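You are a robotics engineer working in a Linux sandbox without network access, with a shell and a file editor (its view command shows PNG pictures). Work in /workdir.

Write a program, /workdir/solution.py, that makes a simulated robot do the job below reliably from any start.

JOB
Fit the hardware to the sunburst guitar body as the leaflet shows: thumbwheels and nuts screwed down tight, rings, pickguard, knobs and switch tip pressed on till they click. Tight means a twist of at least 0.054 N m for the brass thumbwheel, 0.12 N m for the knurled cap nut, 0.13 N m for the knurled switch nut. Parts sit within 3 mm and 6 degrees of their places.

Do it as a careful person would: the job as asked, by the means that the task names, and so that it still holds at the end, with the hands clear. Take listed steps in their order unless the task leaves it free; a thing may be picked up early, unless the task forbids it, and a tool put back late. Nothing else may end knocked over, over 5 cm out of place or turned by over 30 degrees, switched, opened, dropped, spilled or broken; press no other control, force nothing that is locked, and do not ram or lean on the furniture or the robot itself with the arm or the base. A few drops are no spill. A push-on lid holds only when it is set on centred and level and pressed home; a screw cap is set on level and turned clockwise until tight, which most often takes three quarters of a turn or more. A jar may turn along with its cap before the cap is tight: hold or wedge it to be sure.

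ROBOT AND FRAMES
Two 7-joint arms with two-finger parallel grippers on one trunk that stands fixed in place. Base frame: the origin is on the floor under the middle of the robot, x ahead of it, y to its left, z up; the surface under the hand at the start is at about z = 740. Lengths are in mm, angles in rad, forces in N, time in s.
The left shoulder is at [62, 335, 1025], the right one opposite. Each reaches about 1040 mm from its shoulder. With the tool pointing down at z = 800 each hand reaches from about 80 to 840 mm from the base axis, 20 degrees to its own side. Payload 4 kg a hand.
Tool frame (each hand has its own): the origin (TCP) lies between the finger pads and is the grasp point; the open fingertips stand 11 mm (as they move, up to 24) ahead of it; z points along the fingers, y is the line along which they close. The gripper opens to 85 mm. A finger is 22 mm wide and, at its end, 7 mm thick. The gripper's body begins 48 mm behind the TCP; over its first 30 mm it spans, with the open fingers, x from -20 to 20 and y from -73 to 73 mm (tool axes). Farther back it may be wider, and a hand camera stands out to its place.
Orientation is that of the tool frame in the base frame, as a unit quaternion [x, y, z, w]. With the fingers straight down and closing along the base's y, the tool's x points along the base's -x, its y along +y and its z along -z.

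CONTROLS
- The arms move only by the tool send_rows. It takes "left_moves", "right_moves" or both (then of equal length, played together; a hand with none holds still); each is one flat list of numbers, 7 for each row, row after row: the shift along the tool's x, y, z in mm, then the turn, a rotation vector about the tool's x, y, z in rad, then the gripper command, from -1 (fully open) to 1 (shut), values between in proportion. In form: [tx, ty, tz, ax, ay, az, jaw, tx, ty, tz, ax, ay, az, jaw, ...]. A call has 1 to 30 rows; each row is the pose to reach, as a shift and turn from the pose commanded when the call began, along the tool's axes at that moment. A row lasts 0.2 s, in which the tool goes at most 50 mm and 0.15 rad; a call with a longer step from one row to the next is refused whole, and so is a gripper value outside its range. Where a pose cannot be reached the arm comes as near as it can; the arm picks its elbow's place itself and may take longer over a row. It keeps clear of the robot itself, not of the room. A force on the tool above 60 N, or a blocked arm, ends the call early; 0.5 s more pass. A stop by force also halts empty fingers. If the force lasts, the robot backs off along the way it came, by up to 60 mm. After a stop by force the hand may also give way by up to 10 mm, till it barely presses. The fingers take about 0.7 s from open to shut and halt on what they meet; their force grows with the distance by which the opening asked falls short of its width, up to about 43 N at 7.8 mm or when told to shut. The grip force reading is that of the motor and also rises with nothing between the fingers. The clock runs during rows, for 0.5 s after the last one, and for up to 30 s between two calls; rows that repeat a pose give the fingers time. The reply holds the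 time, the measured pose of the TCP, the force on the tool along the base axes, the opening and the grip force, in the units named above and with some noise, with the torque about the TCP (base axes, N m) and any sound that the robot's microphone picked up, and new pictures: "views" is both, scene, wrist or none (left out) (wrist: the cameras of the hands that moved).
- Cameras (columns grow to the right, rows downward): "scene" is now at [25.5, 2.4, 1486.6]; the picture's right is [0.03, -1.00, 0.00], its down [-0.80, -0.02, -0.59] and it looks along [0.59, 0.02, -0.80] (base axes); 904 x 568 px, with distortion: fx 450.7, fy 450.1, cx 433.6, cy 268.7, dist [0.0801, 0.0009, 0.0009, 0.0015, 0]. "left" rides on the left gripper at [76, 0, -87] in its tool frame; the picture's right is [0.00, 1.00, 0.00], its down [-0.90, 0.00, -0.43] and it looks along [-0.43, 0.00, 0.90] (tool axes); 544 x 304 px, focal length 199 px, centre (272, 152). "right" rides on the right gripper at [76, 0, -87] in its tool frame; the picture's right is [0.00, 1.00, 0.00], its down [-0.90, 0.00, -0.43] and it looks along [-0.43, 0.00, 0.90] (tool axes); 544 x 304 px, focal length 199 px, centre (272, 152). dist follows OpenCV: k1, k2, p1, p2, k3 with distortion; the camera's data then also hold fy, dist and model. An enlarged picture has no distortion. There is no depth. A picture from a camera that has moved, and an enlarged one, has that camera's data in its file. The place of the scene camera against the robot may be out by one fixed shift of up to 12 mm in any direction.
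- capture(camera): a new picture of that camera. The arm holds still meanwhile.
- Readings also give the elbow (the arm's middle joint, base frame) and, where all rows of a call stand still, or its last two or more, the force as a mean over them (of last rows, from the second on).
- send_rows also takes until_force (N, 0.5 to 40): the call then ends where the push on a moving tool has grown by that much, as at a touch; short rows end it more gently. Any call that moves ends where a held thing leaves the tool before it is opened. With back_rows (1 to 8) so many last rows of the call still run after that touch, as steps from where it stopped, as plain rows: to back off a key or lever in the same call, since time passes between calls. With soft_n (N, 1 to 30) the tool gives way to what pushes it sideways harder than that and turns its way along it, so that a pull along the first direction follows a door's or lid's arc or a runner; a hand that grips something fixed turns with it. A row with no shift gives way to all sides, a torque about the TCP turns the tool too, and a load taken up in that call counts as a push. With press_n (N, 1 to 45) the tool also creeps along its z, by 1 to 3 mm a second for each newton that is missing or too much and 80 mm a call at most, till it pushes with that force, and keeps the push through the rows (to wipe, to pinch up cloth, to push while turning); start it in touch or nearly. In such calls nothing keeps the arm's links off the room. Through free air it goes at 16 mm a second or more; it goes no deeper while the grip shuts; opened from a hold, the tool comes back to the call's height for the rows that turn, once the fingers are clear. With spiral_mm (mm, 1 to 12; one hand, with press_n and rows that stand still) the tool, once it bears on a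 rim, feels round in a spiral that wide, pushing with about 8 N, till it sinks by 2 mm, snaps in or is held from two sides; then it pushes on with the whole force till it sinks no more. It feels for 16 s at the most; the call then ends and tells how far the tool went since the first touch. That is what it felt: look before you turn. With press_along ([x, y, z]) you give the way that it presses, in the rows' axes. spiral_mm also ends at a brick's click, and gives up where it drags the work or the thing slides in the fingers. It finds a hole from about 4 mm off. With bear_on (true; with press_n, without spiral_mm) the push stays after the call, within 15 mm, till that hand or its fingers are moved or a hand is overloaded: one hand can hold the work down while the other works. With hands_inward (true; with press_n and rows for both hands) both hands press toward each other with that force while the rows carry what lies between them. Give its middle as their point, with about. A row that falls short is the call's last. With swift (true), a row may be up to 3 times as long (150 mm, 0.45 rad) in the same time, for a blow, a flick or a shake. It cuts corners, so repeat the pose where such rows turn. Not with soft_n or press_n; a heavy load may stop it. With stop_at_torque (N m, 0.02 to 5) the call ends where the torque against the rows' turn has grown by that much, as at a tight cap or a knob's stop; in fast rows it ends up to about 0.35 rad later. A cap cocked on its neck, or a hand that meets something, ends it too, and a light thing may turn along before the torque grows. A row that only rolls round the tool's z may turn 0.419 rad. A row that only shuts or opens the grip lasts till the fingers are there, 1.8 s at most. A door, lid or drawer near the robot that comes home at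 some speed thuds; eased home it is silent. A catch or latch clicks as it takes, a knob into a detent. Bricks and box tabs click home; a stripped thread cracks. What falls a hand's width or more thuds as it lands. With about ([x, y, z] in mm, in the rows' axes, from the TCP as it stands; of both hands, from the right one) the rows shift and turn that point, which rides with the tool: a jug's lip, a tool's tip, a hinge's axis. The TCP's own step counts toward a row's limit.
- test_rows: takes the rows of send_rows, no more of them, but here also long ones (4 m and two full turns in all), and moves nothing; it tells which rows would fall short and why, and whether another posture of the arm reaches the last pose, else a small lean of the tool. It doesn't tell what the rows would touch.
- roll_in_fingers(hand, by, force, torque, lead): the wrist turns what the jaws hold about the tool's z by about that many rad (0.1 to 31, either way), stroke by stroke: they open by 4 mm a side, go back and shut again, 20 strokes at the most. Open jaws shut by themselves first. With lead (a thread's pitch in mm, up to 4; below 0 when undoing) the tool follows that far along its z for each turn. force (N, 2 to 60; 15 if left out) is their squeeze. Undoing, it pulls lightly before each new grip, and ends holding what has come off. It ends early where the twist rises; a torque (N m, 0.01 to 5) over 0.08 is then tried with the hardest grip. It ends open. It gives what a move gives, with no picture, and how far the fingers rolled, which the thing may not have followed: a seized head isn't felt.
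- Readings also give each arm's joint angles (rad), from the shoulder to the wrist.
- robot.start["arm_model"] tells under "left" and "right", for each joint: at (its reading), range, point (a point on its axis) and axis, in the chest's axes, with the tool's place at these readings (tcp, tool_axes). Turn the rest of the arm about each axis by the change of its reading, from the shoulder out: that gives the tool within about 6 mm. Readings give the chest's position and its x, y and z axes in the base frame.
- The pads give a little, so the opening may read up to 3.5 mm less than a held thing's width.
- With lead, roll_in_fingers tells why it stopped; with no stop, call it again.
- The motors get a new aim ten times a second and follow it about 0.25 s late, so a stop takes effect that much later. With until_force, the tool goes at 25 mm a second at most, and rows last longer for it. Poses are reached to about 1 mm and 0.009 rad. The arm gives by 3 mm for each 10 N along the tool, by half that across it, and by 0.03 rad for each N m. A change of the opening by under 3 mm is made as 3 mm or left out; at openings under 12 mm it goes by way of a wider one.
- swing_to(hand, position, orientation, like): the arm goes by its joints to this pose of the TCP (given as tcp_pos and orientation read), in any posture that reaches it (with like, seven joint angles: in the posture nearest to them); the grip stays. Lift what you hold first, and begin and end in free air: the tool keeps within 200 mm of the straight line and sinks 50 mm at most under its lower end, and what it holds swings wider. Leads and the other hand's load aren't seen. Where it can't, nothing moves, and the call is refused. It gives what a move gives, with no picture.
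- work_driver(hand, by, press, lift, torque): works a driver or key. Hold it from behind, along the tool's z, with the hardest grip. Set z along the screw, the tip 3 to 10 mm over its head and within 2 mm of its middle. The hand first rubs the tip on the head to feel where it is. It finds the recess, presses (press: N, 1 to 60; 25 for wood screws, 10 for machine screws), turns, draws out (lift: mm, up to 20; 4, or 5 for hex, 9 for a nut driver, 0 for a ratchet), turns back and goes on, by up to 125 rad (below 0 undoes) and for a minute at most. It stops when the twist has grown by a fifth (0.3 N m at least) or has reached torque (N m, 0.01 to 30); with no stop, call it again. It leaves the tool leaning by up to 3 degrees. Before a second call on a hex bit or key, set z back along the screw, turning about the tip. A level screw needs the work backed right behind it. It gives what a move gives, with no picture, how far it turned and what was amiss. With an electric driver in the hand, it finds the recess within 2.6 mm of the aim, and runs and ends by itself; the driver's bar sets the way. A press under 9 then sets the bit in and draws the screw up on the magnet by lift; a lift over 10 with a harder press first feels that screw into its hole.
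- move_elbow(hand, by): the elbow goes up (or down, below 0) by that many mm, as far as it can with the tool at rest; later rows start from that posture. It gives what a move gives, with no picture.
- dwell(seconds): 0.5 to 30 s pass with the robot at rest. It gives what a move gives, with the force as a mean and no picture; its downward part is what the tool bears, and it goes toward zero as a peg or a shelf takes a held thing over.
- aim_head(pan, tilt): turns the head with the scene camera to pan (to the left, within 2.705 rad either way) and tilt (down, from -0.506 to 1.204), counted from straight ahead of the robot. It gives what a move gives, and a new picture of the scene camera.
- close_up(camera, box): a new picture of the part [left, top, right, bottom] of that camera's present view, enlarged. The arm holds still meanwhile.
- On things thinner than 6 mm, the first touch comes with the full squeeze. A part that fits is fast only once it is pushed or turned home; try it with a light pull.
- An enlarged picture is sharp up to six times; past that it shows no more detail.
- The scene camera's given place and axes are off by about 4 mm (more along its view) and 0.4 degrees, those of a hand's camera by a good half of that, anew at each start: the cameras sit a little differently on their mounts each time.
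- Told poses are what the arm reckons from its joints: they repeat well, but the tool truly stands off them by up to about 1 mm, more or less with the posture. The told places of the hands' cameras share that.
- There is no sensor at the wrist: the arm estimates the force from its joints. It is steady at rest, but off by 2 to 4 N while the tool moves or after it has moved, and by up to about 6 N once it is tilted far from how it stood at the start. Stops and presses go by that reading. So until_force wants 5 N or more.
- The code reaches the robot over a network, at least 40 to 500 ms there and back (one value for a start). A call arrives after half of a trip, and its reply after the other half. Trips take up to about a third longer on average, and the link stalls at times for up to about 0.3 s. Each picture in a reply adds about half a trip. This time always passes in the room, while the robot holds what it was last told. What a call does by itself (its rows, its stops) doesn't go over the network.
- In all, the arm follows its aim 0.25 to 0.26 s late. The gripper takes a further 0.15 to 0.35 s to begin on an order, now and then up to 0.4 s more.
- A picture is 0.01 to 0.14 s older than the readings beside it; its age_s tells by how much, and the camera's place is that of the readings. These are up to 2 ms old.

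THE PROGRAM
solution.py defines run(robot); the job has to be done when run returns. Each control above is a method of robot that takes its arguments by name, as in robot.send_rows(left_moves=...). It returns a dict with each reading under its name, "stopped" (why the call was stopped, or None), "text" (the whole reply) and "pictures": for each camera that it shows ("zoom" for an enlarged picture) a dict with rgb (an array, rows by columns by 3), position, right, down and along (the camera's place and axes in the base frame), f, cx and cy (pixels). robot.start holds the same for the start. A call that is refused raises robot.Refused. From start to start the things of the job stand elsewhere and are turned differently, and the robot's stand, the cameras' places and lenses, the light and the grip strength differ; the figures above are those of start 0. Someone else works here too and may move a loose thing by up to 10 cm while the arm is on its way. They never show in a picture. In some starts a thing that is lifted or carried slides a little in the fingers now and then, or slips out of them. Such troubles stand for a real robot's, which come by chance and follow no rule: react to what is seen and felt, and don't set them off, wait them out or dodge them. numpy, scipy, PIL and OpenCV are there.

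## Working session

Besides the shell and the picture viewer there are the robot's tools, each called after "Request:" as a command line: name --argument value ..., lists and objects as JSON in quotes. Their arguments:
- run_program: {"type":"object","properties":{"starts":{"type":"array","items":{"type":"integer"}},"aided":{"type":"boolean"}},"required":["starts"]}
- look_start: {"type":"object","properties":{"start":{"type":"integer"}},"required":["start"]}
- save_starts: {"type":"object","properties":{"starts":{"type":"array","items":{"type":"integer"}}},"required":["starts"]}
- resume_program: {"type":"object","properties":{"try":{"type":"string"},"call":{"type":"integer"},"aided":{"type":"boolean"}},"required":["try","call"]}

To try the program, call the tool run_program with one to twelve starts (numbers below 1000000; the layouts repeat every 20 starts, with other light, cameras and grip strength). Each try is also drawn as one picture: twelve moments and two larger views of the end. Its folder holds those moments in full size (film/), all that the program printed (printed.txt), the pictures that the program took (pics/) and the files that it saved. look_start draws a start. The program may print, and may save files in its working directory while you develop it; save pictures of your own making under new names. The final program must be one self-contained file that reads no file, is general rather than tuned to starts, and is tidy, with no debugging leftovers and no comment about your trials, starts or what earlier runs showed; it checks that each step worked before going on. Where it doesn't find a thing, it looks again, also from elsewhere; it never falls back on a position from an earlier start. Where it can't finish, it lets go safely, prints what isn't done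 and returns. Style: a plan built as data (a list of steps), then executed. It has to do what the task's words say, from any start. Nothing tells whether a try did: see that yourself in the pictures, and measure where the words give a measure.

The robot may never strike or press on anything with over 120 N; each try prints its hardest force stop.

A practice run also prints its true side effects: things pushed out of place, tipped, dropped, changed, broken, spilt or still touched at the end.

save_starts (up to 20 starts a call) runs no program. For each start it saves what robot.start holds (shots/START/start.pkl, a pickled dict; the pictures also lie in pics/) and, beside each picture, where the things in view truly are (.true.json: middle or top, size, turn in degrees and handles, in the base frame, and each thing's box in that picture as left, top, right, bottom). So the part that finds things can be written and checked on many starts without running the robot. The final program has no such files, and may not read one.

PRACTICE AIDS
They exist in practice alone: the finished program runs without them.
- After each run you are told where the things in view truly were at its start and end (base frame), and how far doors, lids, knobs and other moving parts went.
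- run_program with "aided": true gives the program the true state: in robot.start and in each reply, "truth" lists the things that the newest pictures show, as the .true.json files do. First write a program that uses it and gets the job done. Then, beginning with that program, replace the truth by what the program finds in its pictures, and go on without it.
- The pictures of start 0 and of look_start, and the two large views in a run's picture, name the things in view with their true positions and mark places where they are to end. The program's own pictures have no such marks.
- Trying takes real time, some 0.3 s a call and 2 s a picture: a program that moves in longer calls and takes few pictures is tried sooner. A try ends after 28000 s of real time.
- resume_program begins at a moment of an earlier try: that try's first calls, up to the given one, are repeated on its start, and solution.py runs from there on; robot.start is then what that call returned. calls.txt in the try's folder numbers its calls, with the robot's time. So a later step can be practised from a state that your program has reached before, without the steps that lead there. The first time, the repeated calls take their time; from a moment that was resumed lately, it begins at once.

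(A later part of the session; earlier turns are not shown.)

```bash
cd /workdir/dev; cat src/30_parts.py src/40_locate.py
```

```text
# ---------------------------------------------------------------- the hardware

POINT = [(0, 0)]


class Kind:
    """One sort of part. Its frame has the origin in the middle of the underside; a long part lies along y."""

    def __init__(self, name, colour, core, profile, details=(), turns=2):
        self.name, self.colour = name, colour
        self.round = len(core) == 1
        self.yaw = 1e-6 if self.round else 0.05
        self.turns = [spin(angle) for angle in np.linspace(0, 2 * np.pi, 24 if self.round else turns, endpoint=False)]
        ends = [(profile[0][0] - 1, profile[0][1]), *profile, (profile[-1][0] - 1, profile[-1][1])]
        shell = swept(core, ends, 3.0 if self.round else 2.5)
        self.edges = np.vstack([shell, *details])
        self.shell = shell[:, :3]
        self.height = self.edges[:, 2].max()
        self.width = np.ptp(self.shell[np.abs(self.shell[:, 1]) <= 11, 0])
        radii, heights = np.transpose(profile)
        marks = np.linspace(0, heights[-1], 100)
        self.waist = marks[np.interp(marks, heights, radii) > radii.max() - 0.4][[0, -1]]

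    def footprint(self, pose):
        return hull(carry(pose, self.shell))

    def middle(self, pose):
        return carry(pose, (0, 0, self.height / 2))

    def levels(self, pose):
        """The heights of the part's lowest and highest point."""
        heights = carry(pose, self.edges[:, :3])[:, 2]
        return heights.min(), heights.max()


Part = namedtuple("Part", "kind pose")


def bores(places, radius, top=None):
    """The mouths of holes in a part's underside, and in its top if they go through."""
    return [marking([place], radius, z, facing, step=np.pi / 8)
            for place in places for z, facing in ((0, -1), (top, 1)) if z is not None]


SADDLES = [swept(np.add(box(2.15, 3.4), (0, y)), [(0, 9), (0.5, 9), (0.5, 13.2), (0, 13.2)])
           for y in np.linspace(-25.55, 25.55, 6)]
POLES = [marking([(x, y)], 2.5, 23.7) for x in (-8.55, 8.55) for y in np.linspace(-25.75, 25.75, 6)]
GUARD_CORE = [(16.8, -48.6), (16.7, 67.7), (3.1, 65), (-13.65, 33.7), (-21.25, -50.2), (-1.8, -61.15)]
KNOB = POINT, [(12.45, 0), (12.45, 11.5), (11.4, 14.46)], bores(POINT, 3.3)

WHEEL = Kind("thumbwheel", "gold", POINT, [(9.35, 0), (9.35, 3.5), (8.96, 4)], bores(POINT, 2.77, 4))
TAIL = Kind("tailpiece", "pale", [(0, -41.8), (0, 41.8)], [(9.5, 0), (9.5, 10), (7.47, 12)],
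            bores([(0, -41), (0, 41)], 3.35, 12))
BRIDGE = Kind("bridge", "mixed", [(0, -38.2), (0, 38.2)], [(6.4, 0), (6.4, 8.5), (5.9, 9)],
              bores([(0, -37), (0, 37)], 2.75, 9) + SADDLES)
CAP = Kind("cap nut", "pale", POINT, [(7.1, 0), (7.8, 0.6), (7.8, 9.3), (6.45, 12)], 2 * bores(POINT, 3.4))
PICKUP = Kind("pickup", "dark", box(16, 32), [(3, 0), (3, 22), (1, 23.5)], [marking(box(15, 31.1), 0.5, 23.5)] + POLES)
RING = Kind("pickup ring", "pale", box(20.5, 41.5), [(3, 0), (3, 8)],
            [swept(box(18.25, 34.35), [(2.5, 8), (1.5, 8), (1.5, 0), (2.5, 0)], 2.5)])
GUARD = Kind("pickguard", "dark", GUARD_CORE, [(5.5, 0), (5.5, 3)],
             [marking(GUARD_CORE, 4.2, 3, spacing=2.5), *2 * bores([(3, 46), (-7, -46)], 2.3, 3)], turns=1)
BLACK = Kind("black knob", "dark", *KNOB)
GOLD = Kind("gold knob", "gold", *KNOB)
WASHER = Kind("switch washer", "pale", POINT, [(16.9, 0), (16.9, 1.6)], bores(POINT, 6.31, 1.6))
NUT = Kind("switch nut", "pale", POINT, [(9.35, 0), (9.35, 5.5), (8.96, 6)], bores(POINT, 6.26, 6))
TIP = Kind("switch tip", "amber", POINT, [(4.93, 0), (5.95, 10.3), (5.48, 14.7), (2.97, 16.9)], bores(POINT, 2.2))

PLAINEST_FIRST = [GUARD, RING, PICKUP, TAIL, BRIDGE, WASHER, GOLD, BLACK, WHEEL, NUT, CAP, TIP]
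ON_RESTS = [WHEEL, WASHER, NUT, GUARD]
REVERSIBLE = [WHEEL, WASHER, NUT, RING]


# ---------------------------------------------------------------- the guitar body
# The body's frame has its origin on the table top midway between the pickup cavities, the tail toward +y.

def post(x, y, *profile):
    """Edges of a pin on the body, from its (radius, height over the body's face) corners."""
    corners = [(r, FACE + z) for r, z in profile]
    return swept([(x, y)], [(corners[0][0] + 1, corners[0][1]), *corners, (0, corners[-1][1])], step=np.pi / 8)


FACE = 45.0
STUDS = [(-41, 151), (41, 151)]
POSTS = [(-37, 101), (37, 101)]
POTS = [(-100.4, 177), (-113, 121), (-98, 65)]
PINS = [(-71, -3), (-81, -95)]
CAVITIES = [(0, 46.9), (0, -46.9)]
HOLLOWS = [*((34.5, 18.5, place) for place in CAVITIES), (27.5, 50, (0, -140))]  # with the neck pocket
CAVITY_DEPTH = 11.0
SWITCH = (85.8, -115)
UPRIGHTS = {
    **{p: post(*p, (6.37, 1.1), (2.99, 1.1), (2.99, 19.3), (2.0, 20.9)) for p in STUDS},
    **{p: post(*p, (4.41, 0), (4.41, 2.2), (2.5, 2.2), (2.5, 19.2), (1.52, 20.9)) for p in POSTS},
    **{p: post(*p, (2.96, 2.1), (2.96, 11.85), (1.8, 13.1)) for p in POTS},
    **{p: post(*p, (4.37, 0), (4.37, 5.1), (1.98, 5.1), (1.98, 10.8), (1.1, 11.8)) for p in PINS},
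    SWITCH: post(*SWITCH, (5.97, 1), (5.97, 9), (3, 9), (3, 15), (1.9, 15), (1.9, 25.1), (1.05, 26)),
}
BODY_EDGES = np.vstack([*UPRIGHTS.values(),
                        *(marking(np.add(box(33.45, 17.57), p), 2, FACE, spacing=1.2) for p in CAVITIES)])
BODY_OUTLINE = [(0, 232), (36, 230), (69, 222), (103, 208), (131, 187), (145, 165), (151, 130), (149, 98), (138, 70),
                (117, 35), (104, 7), (101, -14), (105, -42), (121, -87), (130, -130), (125, -161), (112, -186),
                (96, -194), (81, -187), (61, -165), (41, -156), (27, -161), (-30, -161), (-36, -138), (-52, -129),
                (-94, -134), (-115, -128), (-122, -108), (-119, -77), (-106, -35), (-102, -7), (-108, 21), (-134, 63),
                (-150, 98), (-154, 130), (-146, 165), (-129, 189), (-99, 210), (-62, 224), (-30, 231)]


# ---------------------------------------------------------------- measuring with the hand cameras

def calibrate(views, body):
    """The camera's mount and the body's pose, from views taken with the wrist rolled differently."""
    guesses = [moved(body, rise * UP) @ spin(turn) for rise in (-6, -3, 0, 3, 6) for turn in (-0.02, 0, 0.02)]
    loose = [2, 2, 2, 0.005, 0.005, 0.01]
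    singles = [search(BODY_EDGES, [view], guesses, lattice(32, 1.2), 0.9, loose, keep=3)[0] for view in views]
    marks = np.array([(x, y, FACE) for x in (-60, 60) for y in (-30, 100)])
    spread = np.array([3, 3, 3, 0.005, 0.005, 0.005, 20, 20, 0.05])

    def unpack(x):
        return frame(x[:3], x[3:6]), body @ frame((x[6], x[7], 0), (0, 0, x[8]))

    def stand(x):
        mount, pose = unpack(x)
        return [inverse(view.told @ mount) @ pose for view in views]

    def misses(x):
        return np.concatenate([(carry(seen, marks) - carry(inverse(view.camera) @ single, marks)).ravel()
                               for view, seen, single in zip(views, stand(x), singles)] + [x / spread / 2])

    first = least_squares(misses, np.zeros(9), x_scale=spread).x
    more, support = refine(BODY_EDGES, views, lambda x: stand(first + x), spread, (5, 4, 3, 2, 2))
    return (*unpack(first + more), support)


def attitudes(kind, heading, upset):
    """Ways in which a loose part may lie: level (upset 0), leaning or on its side (1), or anyhow (2)."""
    most = 90 if kind in REVERSIBLE else 180
    if not kind.round:
        rolls = np.radians([(0,), (-30, -15, 0, 15, 30), range(-most, most, 15)][upset])
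        pitches = [(0,), (-0.16, 0, 0.16), (-0.32, -0.16, 0, 0.16, 0.32)][upset]
        ends = (0, np.pi) if upset == 2 and len(kind.turns) == 1 else (0,)
        return [spin(heading + turn + end) @ frame(turn=(pitch, 0, 0)) @ frame(turn=(0, roll, 0))
                for turn in np.radians(np.arange(-12, 13, 4)) for end in ends for roll in rolls for pitch in pitches]
    ways = []
    for tilt in np.radians(np.arange(0, min((0, 105, 180)[upset], most) + 1, 15)):
        count = max(1, round(24 * np.sin(tilt)))
        ways += [frame(turn=tilt * spin(2 * np.pi * i / count)[:3, 0]) for i in range(count)]
    return ways


def locate(kind, views, place, heading, floors, upset, possible):
    """The pose of a loose part that rests on one of the floors near place, and how well the pictures bear it out."""
    poses = [moved(way, np.r_[(place - kind.middle(way))[:2], TABLE - kind.levels(way)[0]])
             for way in attitudes(kind, heading, upset)]
    grain = 0.7 if kind.round else 1.0
    shifts = lattice(20, 1.3 * grain, np.subtract(floors, TABLE))

    def best(starts, spread, keep):
        fits = likely_fits(kind.edges, views, starts, shifts, grain, spread, keep)
        return max(((pose, possible(pose) * all_round_support(kind.edges, views, pose)) for pose, _ in fits),
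                   key=lambda fit: fit[1])

    flat = best([pose for pose in poses if tilt_of(pose) < 0.01], [1, 1, 0.3, 0.004, 0.004, kind.yaw], 2)
    free = best(poses, [1, 1, 1, 0.12, 0.12, kind.yaw], 10)
    return flat if flat[1] > free[1] - 0.06 else free


def refit_held(kind, view, pose):
    """The pose of a part between the fingers, where it may have slid or pivoted from the given one.

    One picture tells depth poorly, so the part is taken to be at its old height unless that fits clearly worse.
    """
    pivot = frame((0, 0, kind.waist.mean()))
    pivoted = [pose @ pivot @ frame(turn=(a, 0, 0)) @ inverse(pivot) for a in np.radians(np.arange(-40, 41, 5))]
    stayed = search(kind.edges, [view], [pose], np.outer(np.arange(-2, 2.1, 0.25), pose[:3, 1]), 0.4,
                    [0.3, 1, 0.02, 0.002, 0.005, kind.yaw / 3])
    slid = search(kind.edges, [view], pivoted, lattice(14, 0.8)[:, [2, 0, 1]] @ pose[:3, :3].T, 0.6,
                  [0.3, 1.5, 1, 0.08, 0.01, kind.yaw / 3], keep=4)
    return stayed if stayed[1] > slid[1] - 0.1 else slid
```

```bash
cd /workdir/dev; cat src/50_survey.py src/60_arm.py
```

```text
# ---------------------------------------------------------------- the bench
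# The bench's frame is that of the body as it lies at first. A chart is a raster over it, with its rows along x.

GRAIN = 1.5
CHART = np.dstack(np.meshgrid(np.arange(-330, 420, GRAIN), np.arange(-780, 660, GRAIN), indexing="ij"))


def area(near, far, right, left):
    return [(near, right), (far, right), (far, left), (near, left)]


BENCH = area(-198, 331, -620, 549)
MAT = area(-163, 164, -210, 260)
BOARDS = [area(-153, 167, 280, 470), area(-153, 167, -410, -230)]
LEAFLET = area(182, 420, -184, 234)
TRAY = area(25, 331, -780, -517)
BOTTLES = area(148, 190, -780, -550)
CLOTH = area(-250, -10, -780, -565)
WALL = area(340, 420, -780, 660)
ON_MAT, ON_BOARD, ON_REST = 3.0, 8.0, 15.3


def patch(outline, grow=0.0):
    """The cells of a chart that an outline covers when it is grown by so many mm."""
    cells = np.zeros(CHART.shape[:2], np.uint8)
    corners = [np.round((outline - CHART[0, 0])[:, ::-1] / GRAIN * 16).astype(np.int32)]
    cv2.fillPoly(cells, corners, 1, shift=4)
    cv2.polylines(cells, corners, True, 1, max(1, round(2 * grow / GRAIN)), shift=4)
    return cells > 0


def read_chart(chart, points):
    cells = np.clip((points[..., :2] - CHART[0, 0]) / GRAIN + 0.5, 0, np.subtract(chart.shape, 1)).astype(int)
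    return chart[cells[..., 0], cells[..., 1]]


def relief_of(blocks, grow=0.0):
    """Heights over the table top of the furniture and of (outline, height, doubt) blocks, grown by doubt * grow."""
    relief = np.zeros(CHART.shape[:2], np.float32)
    slope = np.clip(3.1 * (CHART[..., 0] - LEAFLET[0][0] + 3 * grow), 0, 300)
    hollows = [np.add(box(x - grow, y - grow), place) for x, y, place in HOLLOWS]
    face = FACE - CAVITY_DEPTH * sum(map(patch, hollows))
    for outline, height, doubt in [(MAT, ON_MAT, 1), *((board, ON_BOARD, 1) for board in BOARDS),
                                   (BODY_OUTLINE, face, 2), (CLOTH, 30, 1), (TRAY, 42, 2), (BOTTLES, 100, 3),
                                   (LEAFLET, slope, 4), (WALL, 900, 3), *blocks]:
        relief = np.maximum(relief, patch(outline, doubt * grow) * np.float32(height))
    return relief


FURNITURE = relief_of([])


# ---------------------------------------------------------------- finding things with the scene camera

def tints(view, stand, height):
    """Charts of redness, blueness and lightness, as a picture shows the level at that height over stand."""
    pixels = view.project(carry(stand, np.dstack([CHART, np.full(CHART.shape[:2], height)])))
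    red, green, blue = np.log(view.sample(view.rgb, pixels) + np.float32(8)).transpose(2, 0, 1)
    return np.dstack([red - green, blue - green, (red + green + blue) / 3]), view.covers(pixels, 0)


def stencil(outline, band, hole=None):
    """Weights that average over an outline, and weights that average over a band round it and over its hole."""
    inner = patch(outline) if hole is None else patch(outline) & ~patch(hole)
    outer = patch(outline, band) & ~cv2.dilate(inner.astype(np.uint8), np.ones((3, 3))).astype(bool)
    reach = int((np.abs(outline).max() + band) / GRAIN) + 2
    window = tuple(slice(int(i) - reach, int(i) + reach + 1) for i in np.round(-CHART[0, 0] / GRAIN))
    return [(cells[window] / cells.sum()).astype(np.float32) for cells in (inner, outer)]


def best_match(inside, outside, stencils):
    """The score, place and stencil number at which inside is high within the stencil and outside low round it."""
    matches = []
    for number, weights in enumerate(stencils):
        within, around = (cv2.matchTemplate(np.pad(chart.astype(np.float32), len(w) // 2), w, cv2.TM_CCORR)
                          for chart, w in zip((inside, outside), weights))
        score = within - around
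        matches.append((score.max(), number, np.unravel_index(score.argmax(), score.shape)))
    score, number, cell = max(matches)
    return score, CHART[cell], number


def spot_body(view):
    """A rough pose of the body: it lies on its cork mat, the one large warm patch on the table."""
    ahead = frame((500, 0, TABLE))
    redness = tints(view, ahead, 10)[0][..., 0]
    warm = np.clip((redness - np.median(redness)) / 0.3, 0, 1)
    headings = np.radians(np.arange(-12, 13, 3))
    mat = np.c_[MAT, np.zeros(4)]
    _, place, number = best_match(warm, warm, [stencil(carry(spin(a), mat)[:, :2], 18) for a in headings])
    return ahead @ frame((*place, 0), (0, 0, headings[number]))


def ramp(chart, low, high):
    return np.clip((chart - low) / (high - low), 0, 1)


def evened(views, stand, height):
    """The tints of the left and the right picture in one chart, relative to the bare table and boards."""
    chart = 0
    for view, half in zip(views, (CHART[..., 1] > 0, CHART[..., 1] <= 0)):
        tint, seen = tints(view, stand, height)
        green, blue = (np.median(tint[patch(BENCH) & (FURNITURE == z) & half & seen], 0) for z in (0, ON_BOARD))
        chart = chart + (tint - (green + blue) / 2) * half[..., None]
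    return chart


def changes(views, earlier, stand, height):
    """How much each cell at that height looks otherwise than it did in the earlier views."""
    change = cv2.blur(evened(views, stand, height) - evened(earlier, stand, height), (3, 3))
    return ramp(np.linalg.norm(change, axis=2), 0.2, 0.4)


def colour_charts(views, stand):
    """How much each cell looks like a thing of any colour or of each colour, and where large things fill it."""
    tint = evened(views, stand, 12)
    red, blue, light = tint.transpose(2, 0, 1)
    bare = ramp(red, 0.12, 0.06) * patch(BENCH)
    light = light - cv2.blur(light * bare, (61, 61)) / (cv2.blur(bare, (61, 61)) + 1e-3)
    cork = np.median(tint[(FURNITURE == ON_MAT) & (CHART[..., 0] < 0)], 0)
    off_cork = np.linalg.norm((cv2.blur(tint, (3, 3)) - cork) * [1, 1, 0.15], axis=2)
    tinted = ramp(red, 0.06, 0.15)
    gold = tinted * ramp(blue, -0.3, -0.55)
    dark = np.maximum(ramp(light, -0.55, -1.0), tinted * ramp(light, -0.15, -0.45) * ramp(blue, -0.3, -0.15))
    pale = np.maximum(tinted * ramp(light, -0.4, -0.1), ramp(light, 0.25, 0.5)) * ramp(blue, -0.38, -0.22)
    thing = np.max([tinted, dark, pale], 0) * np.maximum(ramp(off_cork, 0.12, 0.24), ~patch(MAT, 6))
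    large = (thing > 0.5) | ~patch(BENCH, 10) | (FURNITURE > 32)
    large = cv2.morphologyEx(large.astype(np.uint8), cv2.MORPH_OPEN, cv2.getStructuringElement(2, (41, 41)))
    colours = {"gold": gold, "amber": gold * ramp(red, 0.35, 0.6), "dark": dark, "pale": pale,
               "mixed": np.maximum(gold, pale)}
    return thing, colours, cv2.dilate(large, np.ones((3, 3))) > 0


def spot_parts(views, earlier, stand, kinds, known):
    """One loose part for each of the kinds, with a rough level pose on the bench, apart from the known parts.

    What has changed since the earlier views counts for more, and on the body itself nothing else counts.
    """
    thing, colours, large = colour_charts(views, stand)
    face = patch(BODY_OUTLINE)
    thing = np.where(face, changes(views, earlier, stand, FACE + 5), thing * ~large)
    novelty = np.where(face, 0.8, 0.6 + 0.4 * changes(views, earlier, stand, 12))

    def in_line(points, height):
        """The points at that height that the camera sees in line with the given ones."""
        camera = carry(inverse(stand), views[int(points[0, 1] <= 0)].camera[:3, 3])
        return (camera + (points - camera) * (height - camera[2]) / (points[:, 2:] - camera[2]))[:, :2]

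    def charted(place):
        return FACE + 5 if read_chart(face, place) else 12

    for kind, pose in known:
        thing = thing * ~patch(hull(in_line(carry(pose, kind.edges[:, :3]), charted(pose[:3, 3]))), 6)
    found = []
    for kind in kinds:
        headings = np.radians(np.arange(0, 360 if kind is GUARD else 180, 30 if kind.round else 7.5))
        smear = [(0, 0, 0)] if kind.colour == "pale" or not kind.round else np.outer((-0.3, 0.3), (kind.height, 0, 0))
        outlines = [hull(carry(spin(heading), np.vstack([kind.shell + s for s in smear]))) for heading in headings]
        stencils = [stencil(outline, 7, 0.8 * outline if kind is RING else None) for outline in outlines]
        inside = thing * (0.4 + 0.6 * np.maximum(colours[kind.colour], face))
        _, place, number = best_match(novelty * inside, novelty * (0.6 * thing + 0.15 * (large & ~face)), stencils)
        thing = thing * ~patch(outlines[number] + place, 4)
        floor = min(read_chart(FURNITURE, place), FACE)
        floor = ON_REST if floor == ON_BOARD and kind in ON_RESTS else floor
        height = floor + kind.height * (0.9 if len(smear) == 1 else 0.5)
        place = in_line(np.array([[*place, charted(place)]]), height)[0]
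        found.append(Part(kind, frame((*place, floor), (0, 0, headings[number]))))
    return found


# ---------------------------------------------------------------- the gripper's shape

def fingertips(opening):
    """How far the fingertips stand ahead of the TCP."""
    return np.sqrt(57.5 ** 2 - (opening / 2 - 5.5) ** 2) - 33


def block(*ranges, spacing=25):
    marks = [np.linspace(a, b, int(np.ceil(abs(b - a) / spacing)) + 1) for a, b in ranges]
    return np.stack(np.meshgrid(*marks), -1).reshape(-1, 3)


HOUSING = np.vstack([
    block((-22, 22), (-75, 75), (-48, -73)), block((56, 104), (-32, 32), (-80, -124)),
    block((-58, -34), (-36, 36), (-86, -132)), block((30, 72), (-50, 50), (-132, -168)),
    [(50 * np.cos(a), 50 * np.sin(a), z) for a in np.arange(10) * np.pi / 5 for z in range(-110, -360, -45)]])


@lru_cache(maxsize=None)
def gripper_points(opening, play=0.0):
    """Points on the gripper in its tool frame, with room for each finger to open by play."""
    return np.vstack([HOUSING, [(x, side * (opening / 2 + share * (thick + play)), fingertips(opening) - back)
                                for back, thick in ((0, 7.5), (6, 13), (20, 13), (39, 32)) for side in (-1, 1)
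                                for share in (0, 0.33, 0.67, 1) for x in np.linspace(-11, 11, 5)]])


def clearance(poses, points, relief):
    """How far the points stay above the relief at each of the poses, given in the bench's frame."""
    poses = np.asarray(poses, np.float32)
    spots = points.astype(np.float32) @ np.swapaxes(poses[..., :3, :3], -1, -2) + poses[..., None, :3, 3]
    return (spots[..., 2] - read_chart(relief, spots)).min(-1)


# ---------------------------------------------------------------- the arms

class Trouble(Exception):
    """Something went otherwise than planned."""


UPPER_ARM, FOREARM, HAND = 421.0, 314.0, 310.0
SPANS = np.array([270.0, 720.0])
ROLL = 2.6
WIDE_OPEN = 85.0
EASY_POSTURE = (-0.5, 0.16, 0.0, 1.67, 0.0, 1.31)

Load = namedtuple("Load", "kind pose width")


class Link:
    """The robot, with its latest readings and the sounds heard so far."""

    def __init__(self, robot):
        self.robot, self.state, self.sounds = robot, robot.start, []

    def call(self, control, **arguments):
        try:
            reply = getattr(self.robot, control)(**arguments)
        except self.robot.Refused as refusal:
            raise Trouble(f"{control} was refused: {refusal}") from refusal
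        self.state = {**self.state, **reply}
        self.sounds += re.findall(r"heard: (.*)", reply["text"])
        return reply

    def close_up(self, camera, box):
        return self.call("close_up", camera=camera, box=box)["pictures"]["zoom"]


class Arm:
    """One arm with its gripper and camera. Its roll is the last joint's angle, zero with the camera outward."""

    def __init__(self, link, name):
        self.link, self.name = link, name
        self.side = 1 if name == "left" else -1
        self.shoulder = np.add(link.state["chest position"], link.state["arm_model"][name]["point"][1])
        self.lens = View(link.state["pictures"][name], self.pose)
        self.eye = inverse(self.pose) @ self.lens.told
        self.mount = np.eye(4)
        self.opening = WIDE_OPEN
        self.load = None

    def reading(self, key):
        return self.link.state[f"{self.name}_{key}"]

    @property
    def pose(self):
        return frame(self.reading("tcp_pos"), Rotation.from_quat(self.reading("orientation")).as_rotvec())

    @property
    def roll_now(self):
        joint = -self.side * self.reading("joint angles")[6]
        return joint + (self.roll(self.pose) - joint + np.pi) % (2 * np.pi) - np.pi

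    def forearm(self, position, axis):
        """The span from shoulder to wrist, and the way the forearm points with the elbow up."""
        out = position - HAND * axis - self.shoulder
        span = np.linalg.norm(out, axis=-1)
        cos = np.clip((span ** 2 + FOREARM ** 2 - UPPER_ARM ** 2) / (2 * span * FOREARM), -1, 1)[..., None]
        return span, cos * unit(out) - np.sqrt(1 - cos ** 2) * square(UP, unit(out))

    def roll(self, poses):
        x, axis = poses[..., :3, 0], poses[..., :3, 2]
        ahead = square(self.forearm(poses[..., :3, 3], axis)[1], axis)
        return np.arctan2(dot(np.cross(x, ahead), axis), dot(x, ahead))

    def strain(self, poses):
        """How awkward tool poses are for this arm; infinite beyond its joints' range or near the other shoulder."""
        position, axis, roll = poses[..., :3, 3], poses[..., :3, 2], self.roll(poses)
        span, forearm = self.forearm(position, axis)
        wrist = position - HAND * axis
        usable = ((span > SPANS[0] - 1) & (span < SPANS[1] + 1) & (np.abs(roll) < ROLL)
                  & (dot(forearm, axis) > -0.35) & (dot(axis, square(-UP, forearm)) > 0.2)
                  & ((wrist[..., 0] > 185) | (self.side * wrist[..., 1] > -200)))
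        lean = np.arccos(np.clip(-axis[..., 2], -1, 1))
        cost = 0.8 * lean + np.maximum(span - 690, 0) / 200 + 0.015 * np.abs(roll - self.roll_now)
        return np.where(usable, cost, np.inf)

    def posed(self, position, roll, axis=-UP):
        """The tool's pose at a position, pointing as nearly along the axis as the arm's span allows."""
        out = position - self.shoulder
        far = np.linalg.norm(out)
        limits = np.arccos(np.clip((far ** 2 + HAND ** 2 - SPANS ** 2) / (2 * far * HAND), -1, 1))
        angle = np.clip(np.arccos(dot(axis, out) / far), *limits)
        axis = np.cos(angle) * unit(out) + np.sin(angle) * square(axis, unit(out))
        ahead = square(self.forearm(position, axis)[1], axis)
        x = np.cos(roll) * ahead + np.sin(roll) * np.cross(ahead, axis)
        return np.r_[np.c_[x, np.cross(axis, x), axis, position], [[0, 0, 0, 1]]]

    def eased(self, pose):
        return self.posed(pose[:3, 3], np.clip(self.roll(pose), -ROLL - 0.2, ROLL + 0.2), pose[:3, 2])

    def path(self, stops):
        """Poses a row apart along straight lines through the stops."""
        poses, last = [], np.r_[self.pose[:3, 3], self.pose[:3, 2], self.roll_now]
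        for stop in stops:
            first, last = last, np.r_[stop[:3, 3], stop[:3, 2], self.roll(stop)]

            def at(share):
                way = first + share * (last - first)
                return self.posed(way[:3], way[6], unit(way[3:6]))

            shares = np.linspace(0, 1, 25)
            fine = [at(share) for share in shares]
            rows = np.r_[0, np.cumsum([max(d / 42, t / 0.13, 1e-6) for d, t in map(gap, fine, fine[1:])])]
            poses += map(at, np.interp(np.linspace(0, rows[-1], int(rows[-1]) + 2)[1:], rows, shares))
        return poses

    def send(self, steps, **options):
        """Play rows of (shift, turn) in the tool's axes. Tells whether a harmless stop ended them early.

        A seventh number in a row sets the fingers' opening from there on.
        """
        rows = []
        for step in steps:
            self.opening = step[6] if len(step) > 6 else self.opening
            rows += [float(v) for v in (*step[:6], 1 - 2 * self.opening / WIDE_OPEN)]
        stopped = self.link.call("send_rows", **{f"{self.name}_moves": rows}, **options)["stopped"]
        lost_touch = "left the tool" in (stopped or "")
        if self.load and (lost_touch or self.reading("gripper_width") < self.load.width - 6):
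            name, self.load = self.load.kind.name, None
            raise Trouble(f"the {name} slipped from the fingers")
        if stopped and not options and not lost_touch:
            raise Trouble(stopped)
        return bool(stopped)

    def play(self, poses, **options):
        return self.send([(*step[:3, 3], *turn_of(step)) for step in inverse(self.pose) @ np.array(poses)], **options)

    def follow(self, poses):
        """Go along a path through free air and come to rest at its end."""
        poses = poses + poses[-1:] * 2
        for first in range(0, len(poses), 23):
            leg = poses[first:first + 23]
            self.play(leg)
            if gap(self.pose, leg[-1])[0] > 15:
                raise Trouble(f"the {self.name} arm fell short")

    def line(self, goal, pace, **options):
        """Go straight to a pose near by, at about pace mm a row."""
        distance, angle = gap(self.pose, goal)
        count = min(28, int(max(distance / pace, angle / 0.06)) + 1)
        step = inverse(self.pose) @ goal
        shares = np.r_[np.arange(1, count + 1) / count, 1, 1]
        return self.send(shares[:, None] * np.r_[step[:3, 3], turn_of(step)], **options)

    def creep_to(self, goal, rises):
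        """Come down to just over a pose in stages, taking out most of the joints' sideways error at each."""
        self.line(moved(goal, rises[0] * UP), 10)
        for rise in rises[1:]:
            error = (self.pose - goal)[:3, 3] * [1, 1, 0]
            self.line(moved(goal, rise * UP + 0.35 * error), 3)

    def rise(self, height):
        goal = self.eased(moved(self.pose, height * UP))
        if self.line(goal, 8):
            self.line(goal, 8)

    def unwind(self):
        """Bring the joints back to their easy posture, with the tool ending where it is."""
        if np.abs(np.subtract(self.reading("joint angles")[:6], EASY_POSTURE)).max() > 0.8:
            self.link.call("swing_to", hand=self.name, position=list(self.reading("tcp_pos")),
                           orientation=list(self.reading("orientation")),
                           like=[*EASY_POSTURE, float(-self.side * self.roll_now)])

    def pulls_free(self):
        """Try with a light pull whether what the hand holds comes along."""
        start = self.pose
        return not self.line(moved(start, 14 * UP), 2.5, until_force=12) or gap(self.pose, start)[0] > 8

    def jaws(self, opening):
        self.send([(0, 0, 0, 0, 0, 0, opening)])

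    def picture(self, points, margin):
        """A close-up of the points from the hand's camera."""
        box = self.lens.box_round(carry(inverse(self.pose @ self.eye), points), margin)
        picture = self.link.close_up(self.name, box)
        return View(picture, self.pose, self.mount)
```

```bash
cd /workdir/dev; cat src/70_grasp.py src/80_cell.py
```

```text
# ---------------------------------------------------------------- choosing grips

ACROSS = spin(np.pi / 2) @ POINT_DOWN
PITCHES = np.radians([0, *(sign * a for a in (6, 12, 18, 25, 35, 45, 55, 65, 78, 90) for sign in (-1, 1))])
PLAYS = {4.5: 0.0, 2.2: 0.3}  # room beside a part for each open finger, with what it costs
PARTING = 2.5
HOVER = 45.0

# A hold is a pair of faces on a part, x off its middle. The fingers may not go below its floor.
Hold = namedtuple("Hold", "x width low high floor reach cost")
LESSER_HOLDS = {BRIDGE: Hold(0, 5.3, 9.0, 13.2, 9.4, 10, 0.7), RING: Hold(21.6, 3.75, 0, 8, -np.inf, 10, 0.3)}

Grip = namedtuple("Grip", "cost arm grasp width play pick goal")
NO_GRIP = Grip(np.inf, *[None] * 6)


@lru_cache(maxsize=None)
def grasps(kind):
    """The ways to hold a part: costs, widths and tool poses in its frame; then costs and poses for each sideways lean.

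    A long part may be taken with the tool leaning sideways, as it rights itself between the pads.
    """
    main = Hold(0, kind.width, *kind.waist, -np.inf, 40 if kind in (TAIL, BRIDGE) else 20, 0)
    sides = [np.eye(4)] if len(kind.turns) > 1 else [np.eye(4), spin(np.pi)]
    leans = np.array([0] if kind.round else [0, -0.1, 0.1, -0.2, 0.2, -0.3, 0.3])
    ways = []
    for hold in filter(None, (main, LESSER_HOLDS.get(kind))):
        tip, tall = fingertips(hold.width), hold.high - hold.low
        middle = frame((hold.x, 0, hold.low + tall / 2))
        rolls = middle @ np.array([frame(turn=(0, lean, 0)) for lean in leans]) @ inverse(middle)
        heights = np.linspace(hold.low - 6, hold.high, 80)
        shifts = [(0, x) for x in range(-8, 9, 4)] if kind.round else [(y, 0) for y in range(-40, 41, 10)]
        for pitch, (along, aside), depth, side in product(PITCHES, shifts, np.arange(-7, 9, 0.7), sides):
            grasp = middle @ frame((0, along, 0), (pitch, 0, 0)) @ ACROSS @ frame((aside, 0, depth - tip)) @ side
            x, _, z = carry(inverse(grasp), (hold.x, along, 0) + heights[:, None] * UP).T
            held = ((np.abs(x) < 10.5) & (z < tip)) * (tall + 6) / len(heights)
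            cover, deep = (held[heights >= hold.low - beyond].sum() for beyond in (0, 1))
            lowest = carry(grasp, [(-11, 0, tip), (11, 0, tip)])[:, 2].min()
            if cover > min(2.0, 0.6 * tall) and abs(along) <= hold.reach and lowest > hold.floor:
                cost = (hold.cost + max(1 - deep / min(tall + 1, 10), 0) ** 2 + 0.2 * abs(pitch)
                        + 0.02 * abs(aside) + 0.012 * abs(along) + 0.003 * abs(depth))
                both_hold = np.abs(leans) * hold.width / 2 <= max(held.sum() - 2.8, 0)
                ways.append((cost, hold.width, grasp, np.where(both_hold, 2 * np.abs(leans), np.inf), rolls @ grasp))
    return tuple(np.array(column) for column in zip(*ways))


def lifted(tools, height):
    """Tool poses drawn back upward, in the plane of the pads."""
    tools = np.array(tools)
    tools[..., :3, 3] += height * square(UP, tools[..., :3, 1])
    return tools


def crowding(poses, points, reliefs):
    """What it costs that the gripper comes near things at these poses; infinite where it would touch them."""
    close, roomy = (clearance(poses, points, relief) for relief in reliefs)
    free = (close > 0.2) & (clearance(lifted(poses, HOVER), points, reliefs[0]) > 3)
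    return np.where(free, 0.1 * np.maximum(2.5 - close, 0) ** 2 + 0.2 * (roomy < 0), np.inf)


def likeness(poses, other):
    """Which of the tool poses are much the same as the other."""
    near = np.linalg.norm(poses[..., :3, 3] - other[:3, 3], axis=-1) < 12
    return near & ((poses[..., :3, :3] * other[:3, :3]).sum((-1, -2)) > 2.9)


def best_grip(kind, source, goal, arms, body, reliefs, failed=(), limit=np.inf):
    """The easiest way for one hand to take a part from the source to the goal, both in the body's frame.

    Picks like those of the failed grips cost more.
    """
    costs, widths, ways, extras, leaned = grasps(kind)
    goals, extras = goal @ np.array(kind.turns), np.tile(extras, len(kind.turns))
    picks, places = np.concatenate([source @ turn @ leaned for turn in kind.turns], 1), goals @ ways[:, None]
    best = NO_GRIP._replace(cost=limit)
    for arm in arms:
        taking = arm.strain(body @ picks) + extras + sum(0.4 * likeness(picks, grip.pick) for grip in failed)
        leaving = arm.strain(body @ places)
        bounds = costs + taking.min(1) + leaving.min(1)
        for i in np.argsort(bounds):
            if bounds[i] >= best.cost:
                break
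            leave = leaving[i] + crowding(places[i], gripper_points(widths[i], PARTING), reliefs)
            for play, extra in PLAYS.items():
                cost = costs[i] + leave.min() + extra + taking[i]
                hopeful = cost < best.cost
                if hopeful.any():
                    cost = cost[hopeful] + crowding(picks[i, hopeful], gripper_points(widths[i], play), reliefs)
                    if cost.min() < best.cost:
                        pick = picks[i, hopeful][cost.argmin()]
                        best = Grip(cost.min(), arm, ways[i], widths[i], play, pick, goals[leave.argmin()])
    return best if best.arm else NO_GRIP


def stages(kind, arms, body, relief):
    """Poses in which a part can be laid down on a free, flat spot that is near to both arms, upright ones first."""
    spots = carry(body, np.dstack([CHART, 0 * relief]))
    far = np.max([np.linalg.norm(spots - arm.shoulder, axis=2) for arm in arms], 0) / 100
    ways = [spin(a) for a in ([0] if kind.round else np.arange(2 * 4 // len(kind.turns)) * np.pi / 4)]
    if kind.round:
        ways += [spin(a) @ frame(turn=(np.pi / 2, 0, 0)) for a in np.arange(6) * np.pi / 3]
    for way in ways:
        outline = kind.footprint(way)
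        for level in (2, 8):
            flat, busy = cv2.erode(np.float32(relief == level), np.ones((7, 7))), (relief > 8) | ~patch(BENCH)
            score, place, _ = best_match(200 * flat - far, 50 * busy, [stencil(outline, 28)])
            if score > 185:
                yield moved(way, (*place, level - kind.levels(way)[0]))


# ---------------------------------------------------------------- moving and looking round the bench

class Cell:
    """Both arms at the bench, with what is known of the things on it. Parts' poses are in the body's frame."""

    def __init__(self, robot):
        self.link = Link(robot)
        self.arms = [Arm(self.link, "left"), Arm(self.link, "right")]
        self.scene = View(robot.start["pictures"]["scene"])
        self.body = self.body_in_scene = self.earlier_views = self.busy_arm = None
        self.loose, self.fitted, self.on_rests = [], [], []

    def reliefs(self):
        """The heights of all things on the bench, grown by a close and by a roomy margin."""
        blocks = [(np.add(box(1.5, 1.5), place), edges[:, 2].max(), 1) for place, edges in UPRIGHTS.items()]
        blocks += [(kind.footprint(pose), kind.levels(pose)[1], 0.5) for kind, pose in self.fitted]
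        blocks += [(kind.footprint(pose), kind.levels(pose)[1] + 5, 2.5) for kind, pose in self.loose]
        blocks += [(kind.footprint(pose), kind.levels(pose)[0], 1) for kind, pose in self.on_rests]
        return [relief_of(blocks, grow) for grow in (1.5, 5)]

    def headroom(self, arm, poses, relief):
        points = gripper_points(arm.opening)
        if arm.load:
            points = np.vstack([points, carry(arm.load.pose, arm.load.kind.shell[::3])])
        return clearance(inverse(self.body) @ np.array(poses), points, relief)

    def take_over(self, arm):
        """Make this the one arm at work."""
        if self.busy_arm not in (None, arm):
            self.park(self.busy_arm)
        self.busy_arm = arm

    def travel(self, arm, goal):
        """Go to a pose, straight if the way is free, else higher up and farther from the leaflet."""
        self.take_over(arm)
        reliefs = self.reliefs()

        def aside(pose, height, limit):
            x, y, z = carry(inverse(self.body), pose[:3, 3])
            return arm.posed(carry(self.body, (min(x, limit), y, max(z, height))), arm.roll(pose), pose[:3, 2])

        if self.headroom(arm, [goal], reliefs[0])[0] < 1:
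            raise Trouble(f"no room for the {arm.name} hand")
        for detour in [None, (120, np.inf), (120, 90), (200, 90), (120, 20), (260, 20)]:
            poses = arm.path([aside(end, *detour) for end in (arm.pose, goal) if detour] + [goal])
            rooms = [self.headroom(arm, [arm.pose, *poses], relief) for relief in reliefs]
            if all(room.min() > min(12, room[0], room[-1]) - 1 for room in rooms):
                return arm.follow(poses)
        raise Trouble(f"no free way for the {arm.name} arm")

    def park(self, arm):
        goal = arm.posed(np.array([380.0, 520 * arm.side, 1050]), np.clip(arm.roll_now, -2.3, 2.3))
        if self.body is None:
            arm.follow(arm.path([goal]))
        else:
            self.travel(arm, goal)
        arm.unwind()
        self.busy_arm = None

    def handiest(self, pose):
        """The arm that has to lean least to point down at a pose; the one at work if there is little in it."""
        above = carry(self.body, pose[:3, 3] + 30 * UP)
        return min(self.arms, key=lambda arm: tilt_of(arm.posed(above, 0) @ POINT_DOWN)
                   + np.linalg.norm(above - arm.shoulder) / 1e5 - 0.01 * (arm is self.busy_arm))

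    def look(self, arm, points, margin, apart=45, roll=None):
        """Two close-ups of the points, given in the body's frame, from either side with the empty hand."""
        points = carry(self.body, points)
        place, relief = points.mean(0), self.reliefs()[1]
        roll = arm.roll_now if roll is None else roll
        if arm.opening < WIDE_OPEN:
            arm.jaws(WIDE_OPEN)
        ways = product((0, 0.25, 0.5, 0.8), np.arange(8) * np.pi / 4, np.linspace(-2.4, 2.4, 13), (110, 170))
        for lean, bearing, turn, back in sorted(ways, key=lambda w: w[0] + 0.1 * abs(w[2] - roll) + w[3] / 150):
            axis = arm.posed(place + 100 * UP, turn, unit(lean * spin(bearing)[:3, 0] - UP))[:3, 2]
            centre = arm.posed(place - back * axis, turn, axis)
            stops = np.array([arm.eased(centre @ frame((-15, y, 0))) for y in (-apart, apart)])
            sight = np.vstack([np.linspace(place, carry(stop, CAMERA_AT), 30)[2:] for stop in stops])
            if (np.isfinite(arm.strain(stops)).all() and self.headroom(arm, stops, relief).min() > 12
                    and clearance(inverse(self.body), sight, FURNITURE) > 0):
                return self.pictures_from(arm, stops, points, margin)
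        raise Trouble("no room to look")

    def pictures_from(self, arm, stops, points, margin):
        views = []
        for stop in sorted(stops, key=lambda stop: gap(stop, arm.pose)[0]):
            self.travel(arm, stop)
            views.append(arm.picture(points, margin))
        return views

    def scene_views(self):
        """The left and the right half of the bench from the scene camera, with the arms out of the way."""
        if self.busy_arm:
            self.park(self.busy_arm)
        seen = inverse(self.scene.camera) @ self.body_in_scene
        return [View(self.link.close_up("scene", self.scene.box_round(carry(seen, block((-190, 300), ys, (0, 40))), 55)))
                for ys in ((0, 540), (-560, 0))]

    def hand_views(self):
        """The left and the right half of the bench from the hands' cameras."""
        views = []
        for arm in self.arms:
            above = arm.posed(carry(self.body, (70, 290 * arm.side, 380)), 0)
            views += self.pictures_from(arm, [above], carry(self.body, [(70, 290 * arm.side, 0)]), 1000)
        return views

    def find_body(self):
        """Find the body with the scene camera, turning the head if need be."""
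        for aim in [None, (0.0, 0.9), (0.3, 0.8), (-0.3, 0.8)]:
            if aim:
                self.scene = View(self.link.call("aim_head", pan=aim[0], tilt=aim[1])["pictures"]["scene"])
            whole = View(self.link.close_up("scene", [0, 0, *self.scene.rgb.shape[1::-1]]))
            self.body_in_scene = rough = spot_body(whole)
            self.earlier_views = self.scene_views()
            guesses = [moved(rough, rise * UP) @ spin(turn) for rise in (-12, -4, 4, 12) for turn in (-0.05, 0, 0.05)]
            self.body_in_scene, support = search(BODY_EDGES, self.earlier_views, guesses, lattice(36, 1.5), 1.3,
                                                 [3, 3, 6, 0.007, 0.007, 0.02], keep=4)
            if support > 0.55:
                self.body = frame((*self.body_in_scene[:2, 3], TABLE), (0, 0, turn_of(self.body_in_scene)[2]))
                return
        raise Trouble("the guitar body was not found")

    def calibrate(self, arm):
        """Measure how the hand's camera sits, and where exactly the body lies."""
        for x in (-20, -45, 5):
            spots = [(x - 15, 140, FACE), (x, 30, FACE), (x + 25, -70, FACE)][::arm.side]
            views = []
            for spot, roll in zip(carry(self.body, spots), np.copysign(1, arm.roll_now) * np.array([2.4, 0.3, -1.8])):
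                views += self.pictures_from(arm, [arm.posed(spot + 75 * UP, roll)], spot[None], 105)
            mount, body, support = calibrate(views, self.body)
            if support > 0.6:
                arm.mount, self.body = mount, body
                return
        raise Trouble(f"the {arm.name} hand's camera does not make out the body")
```

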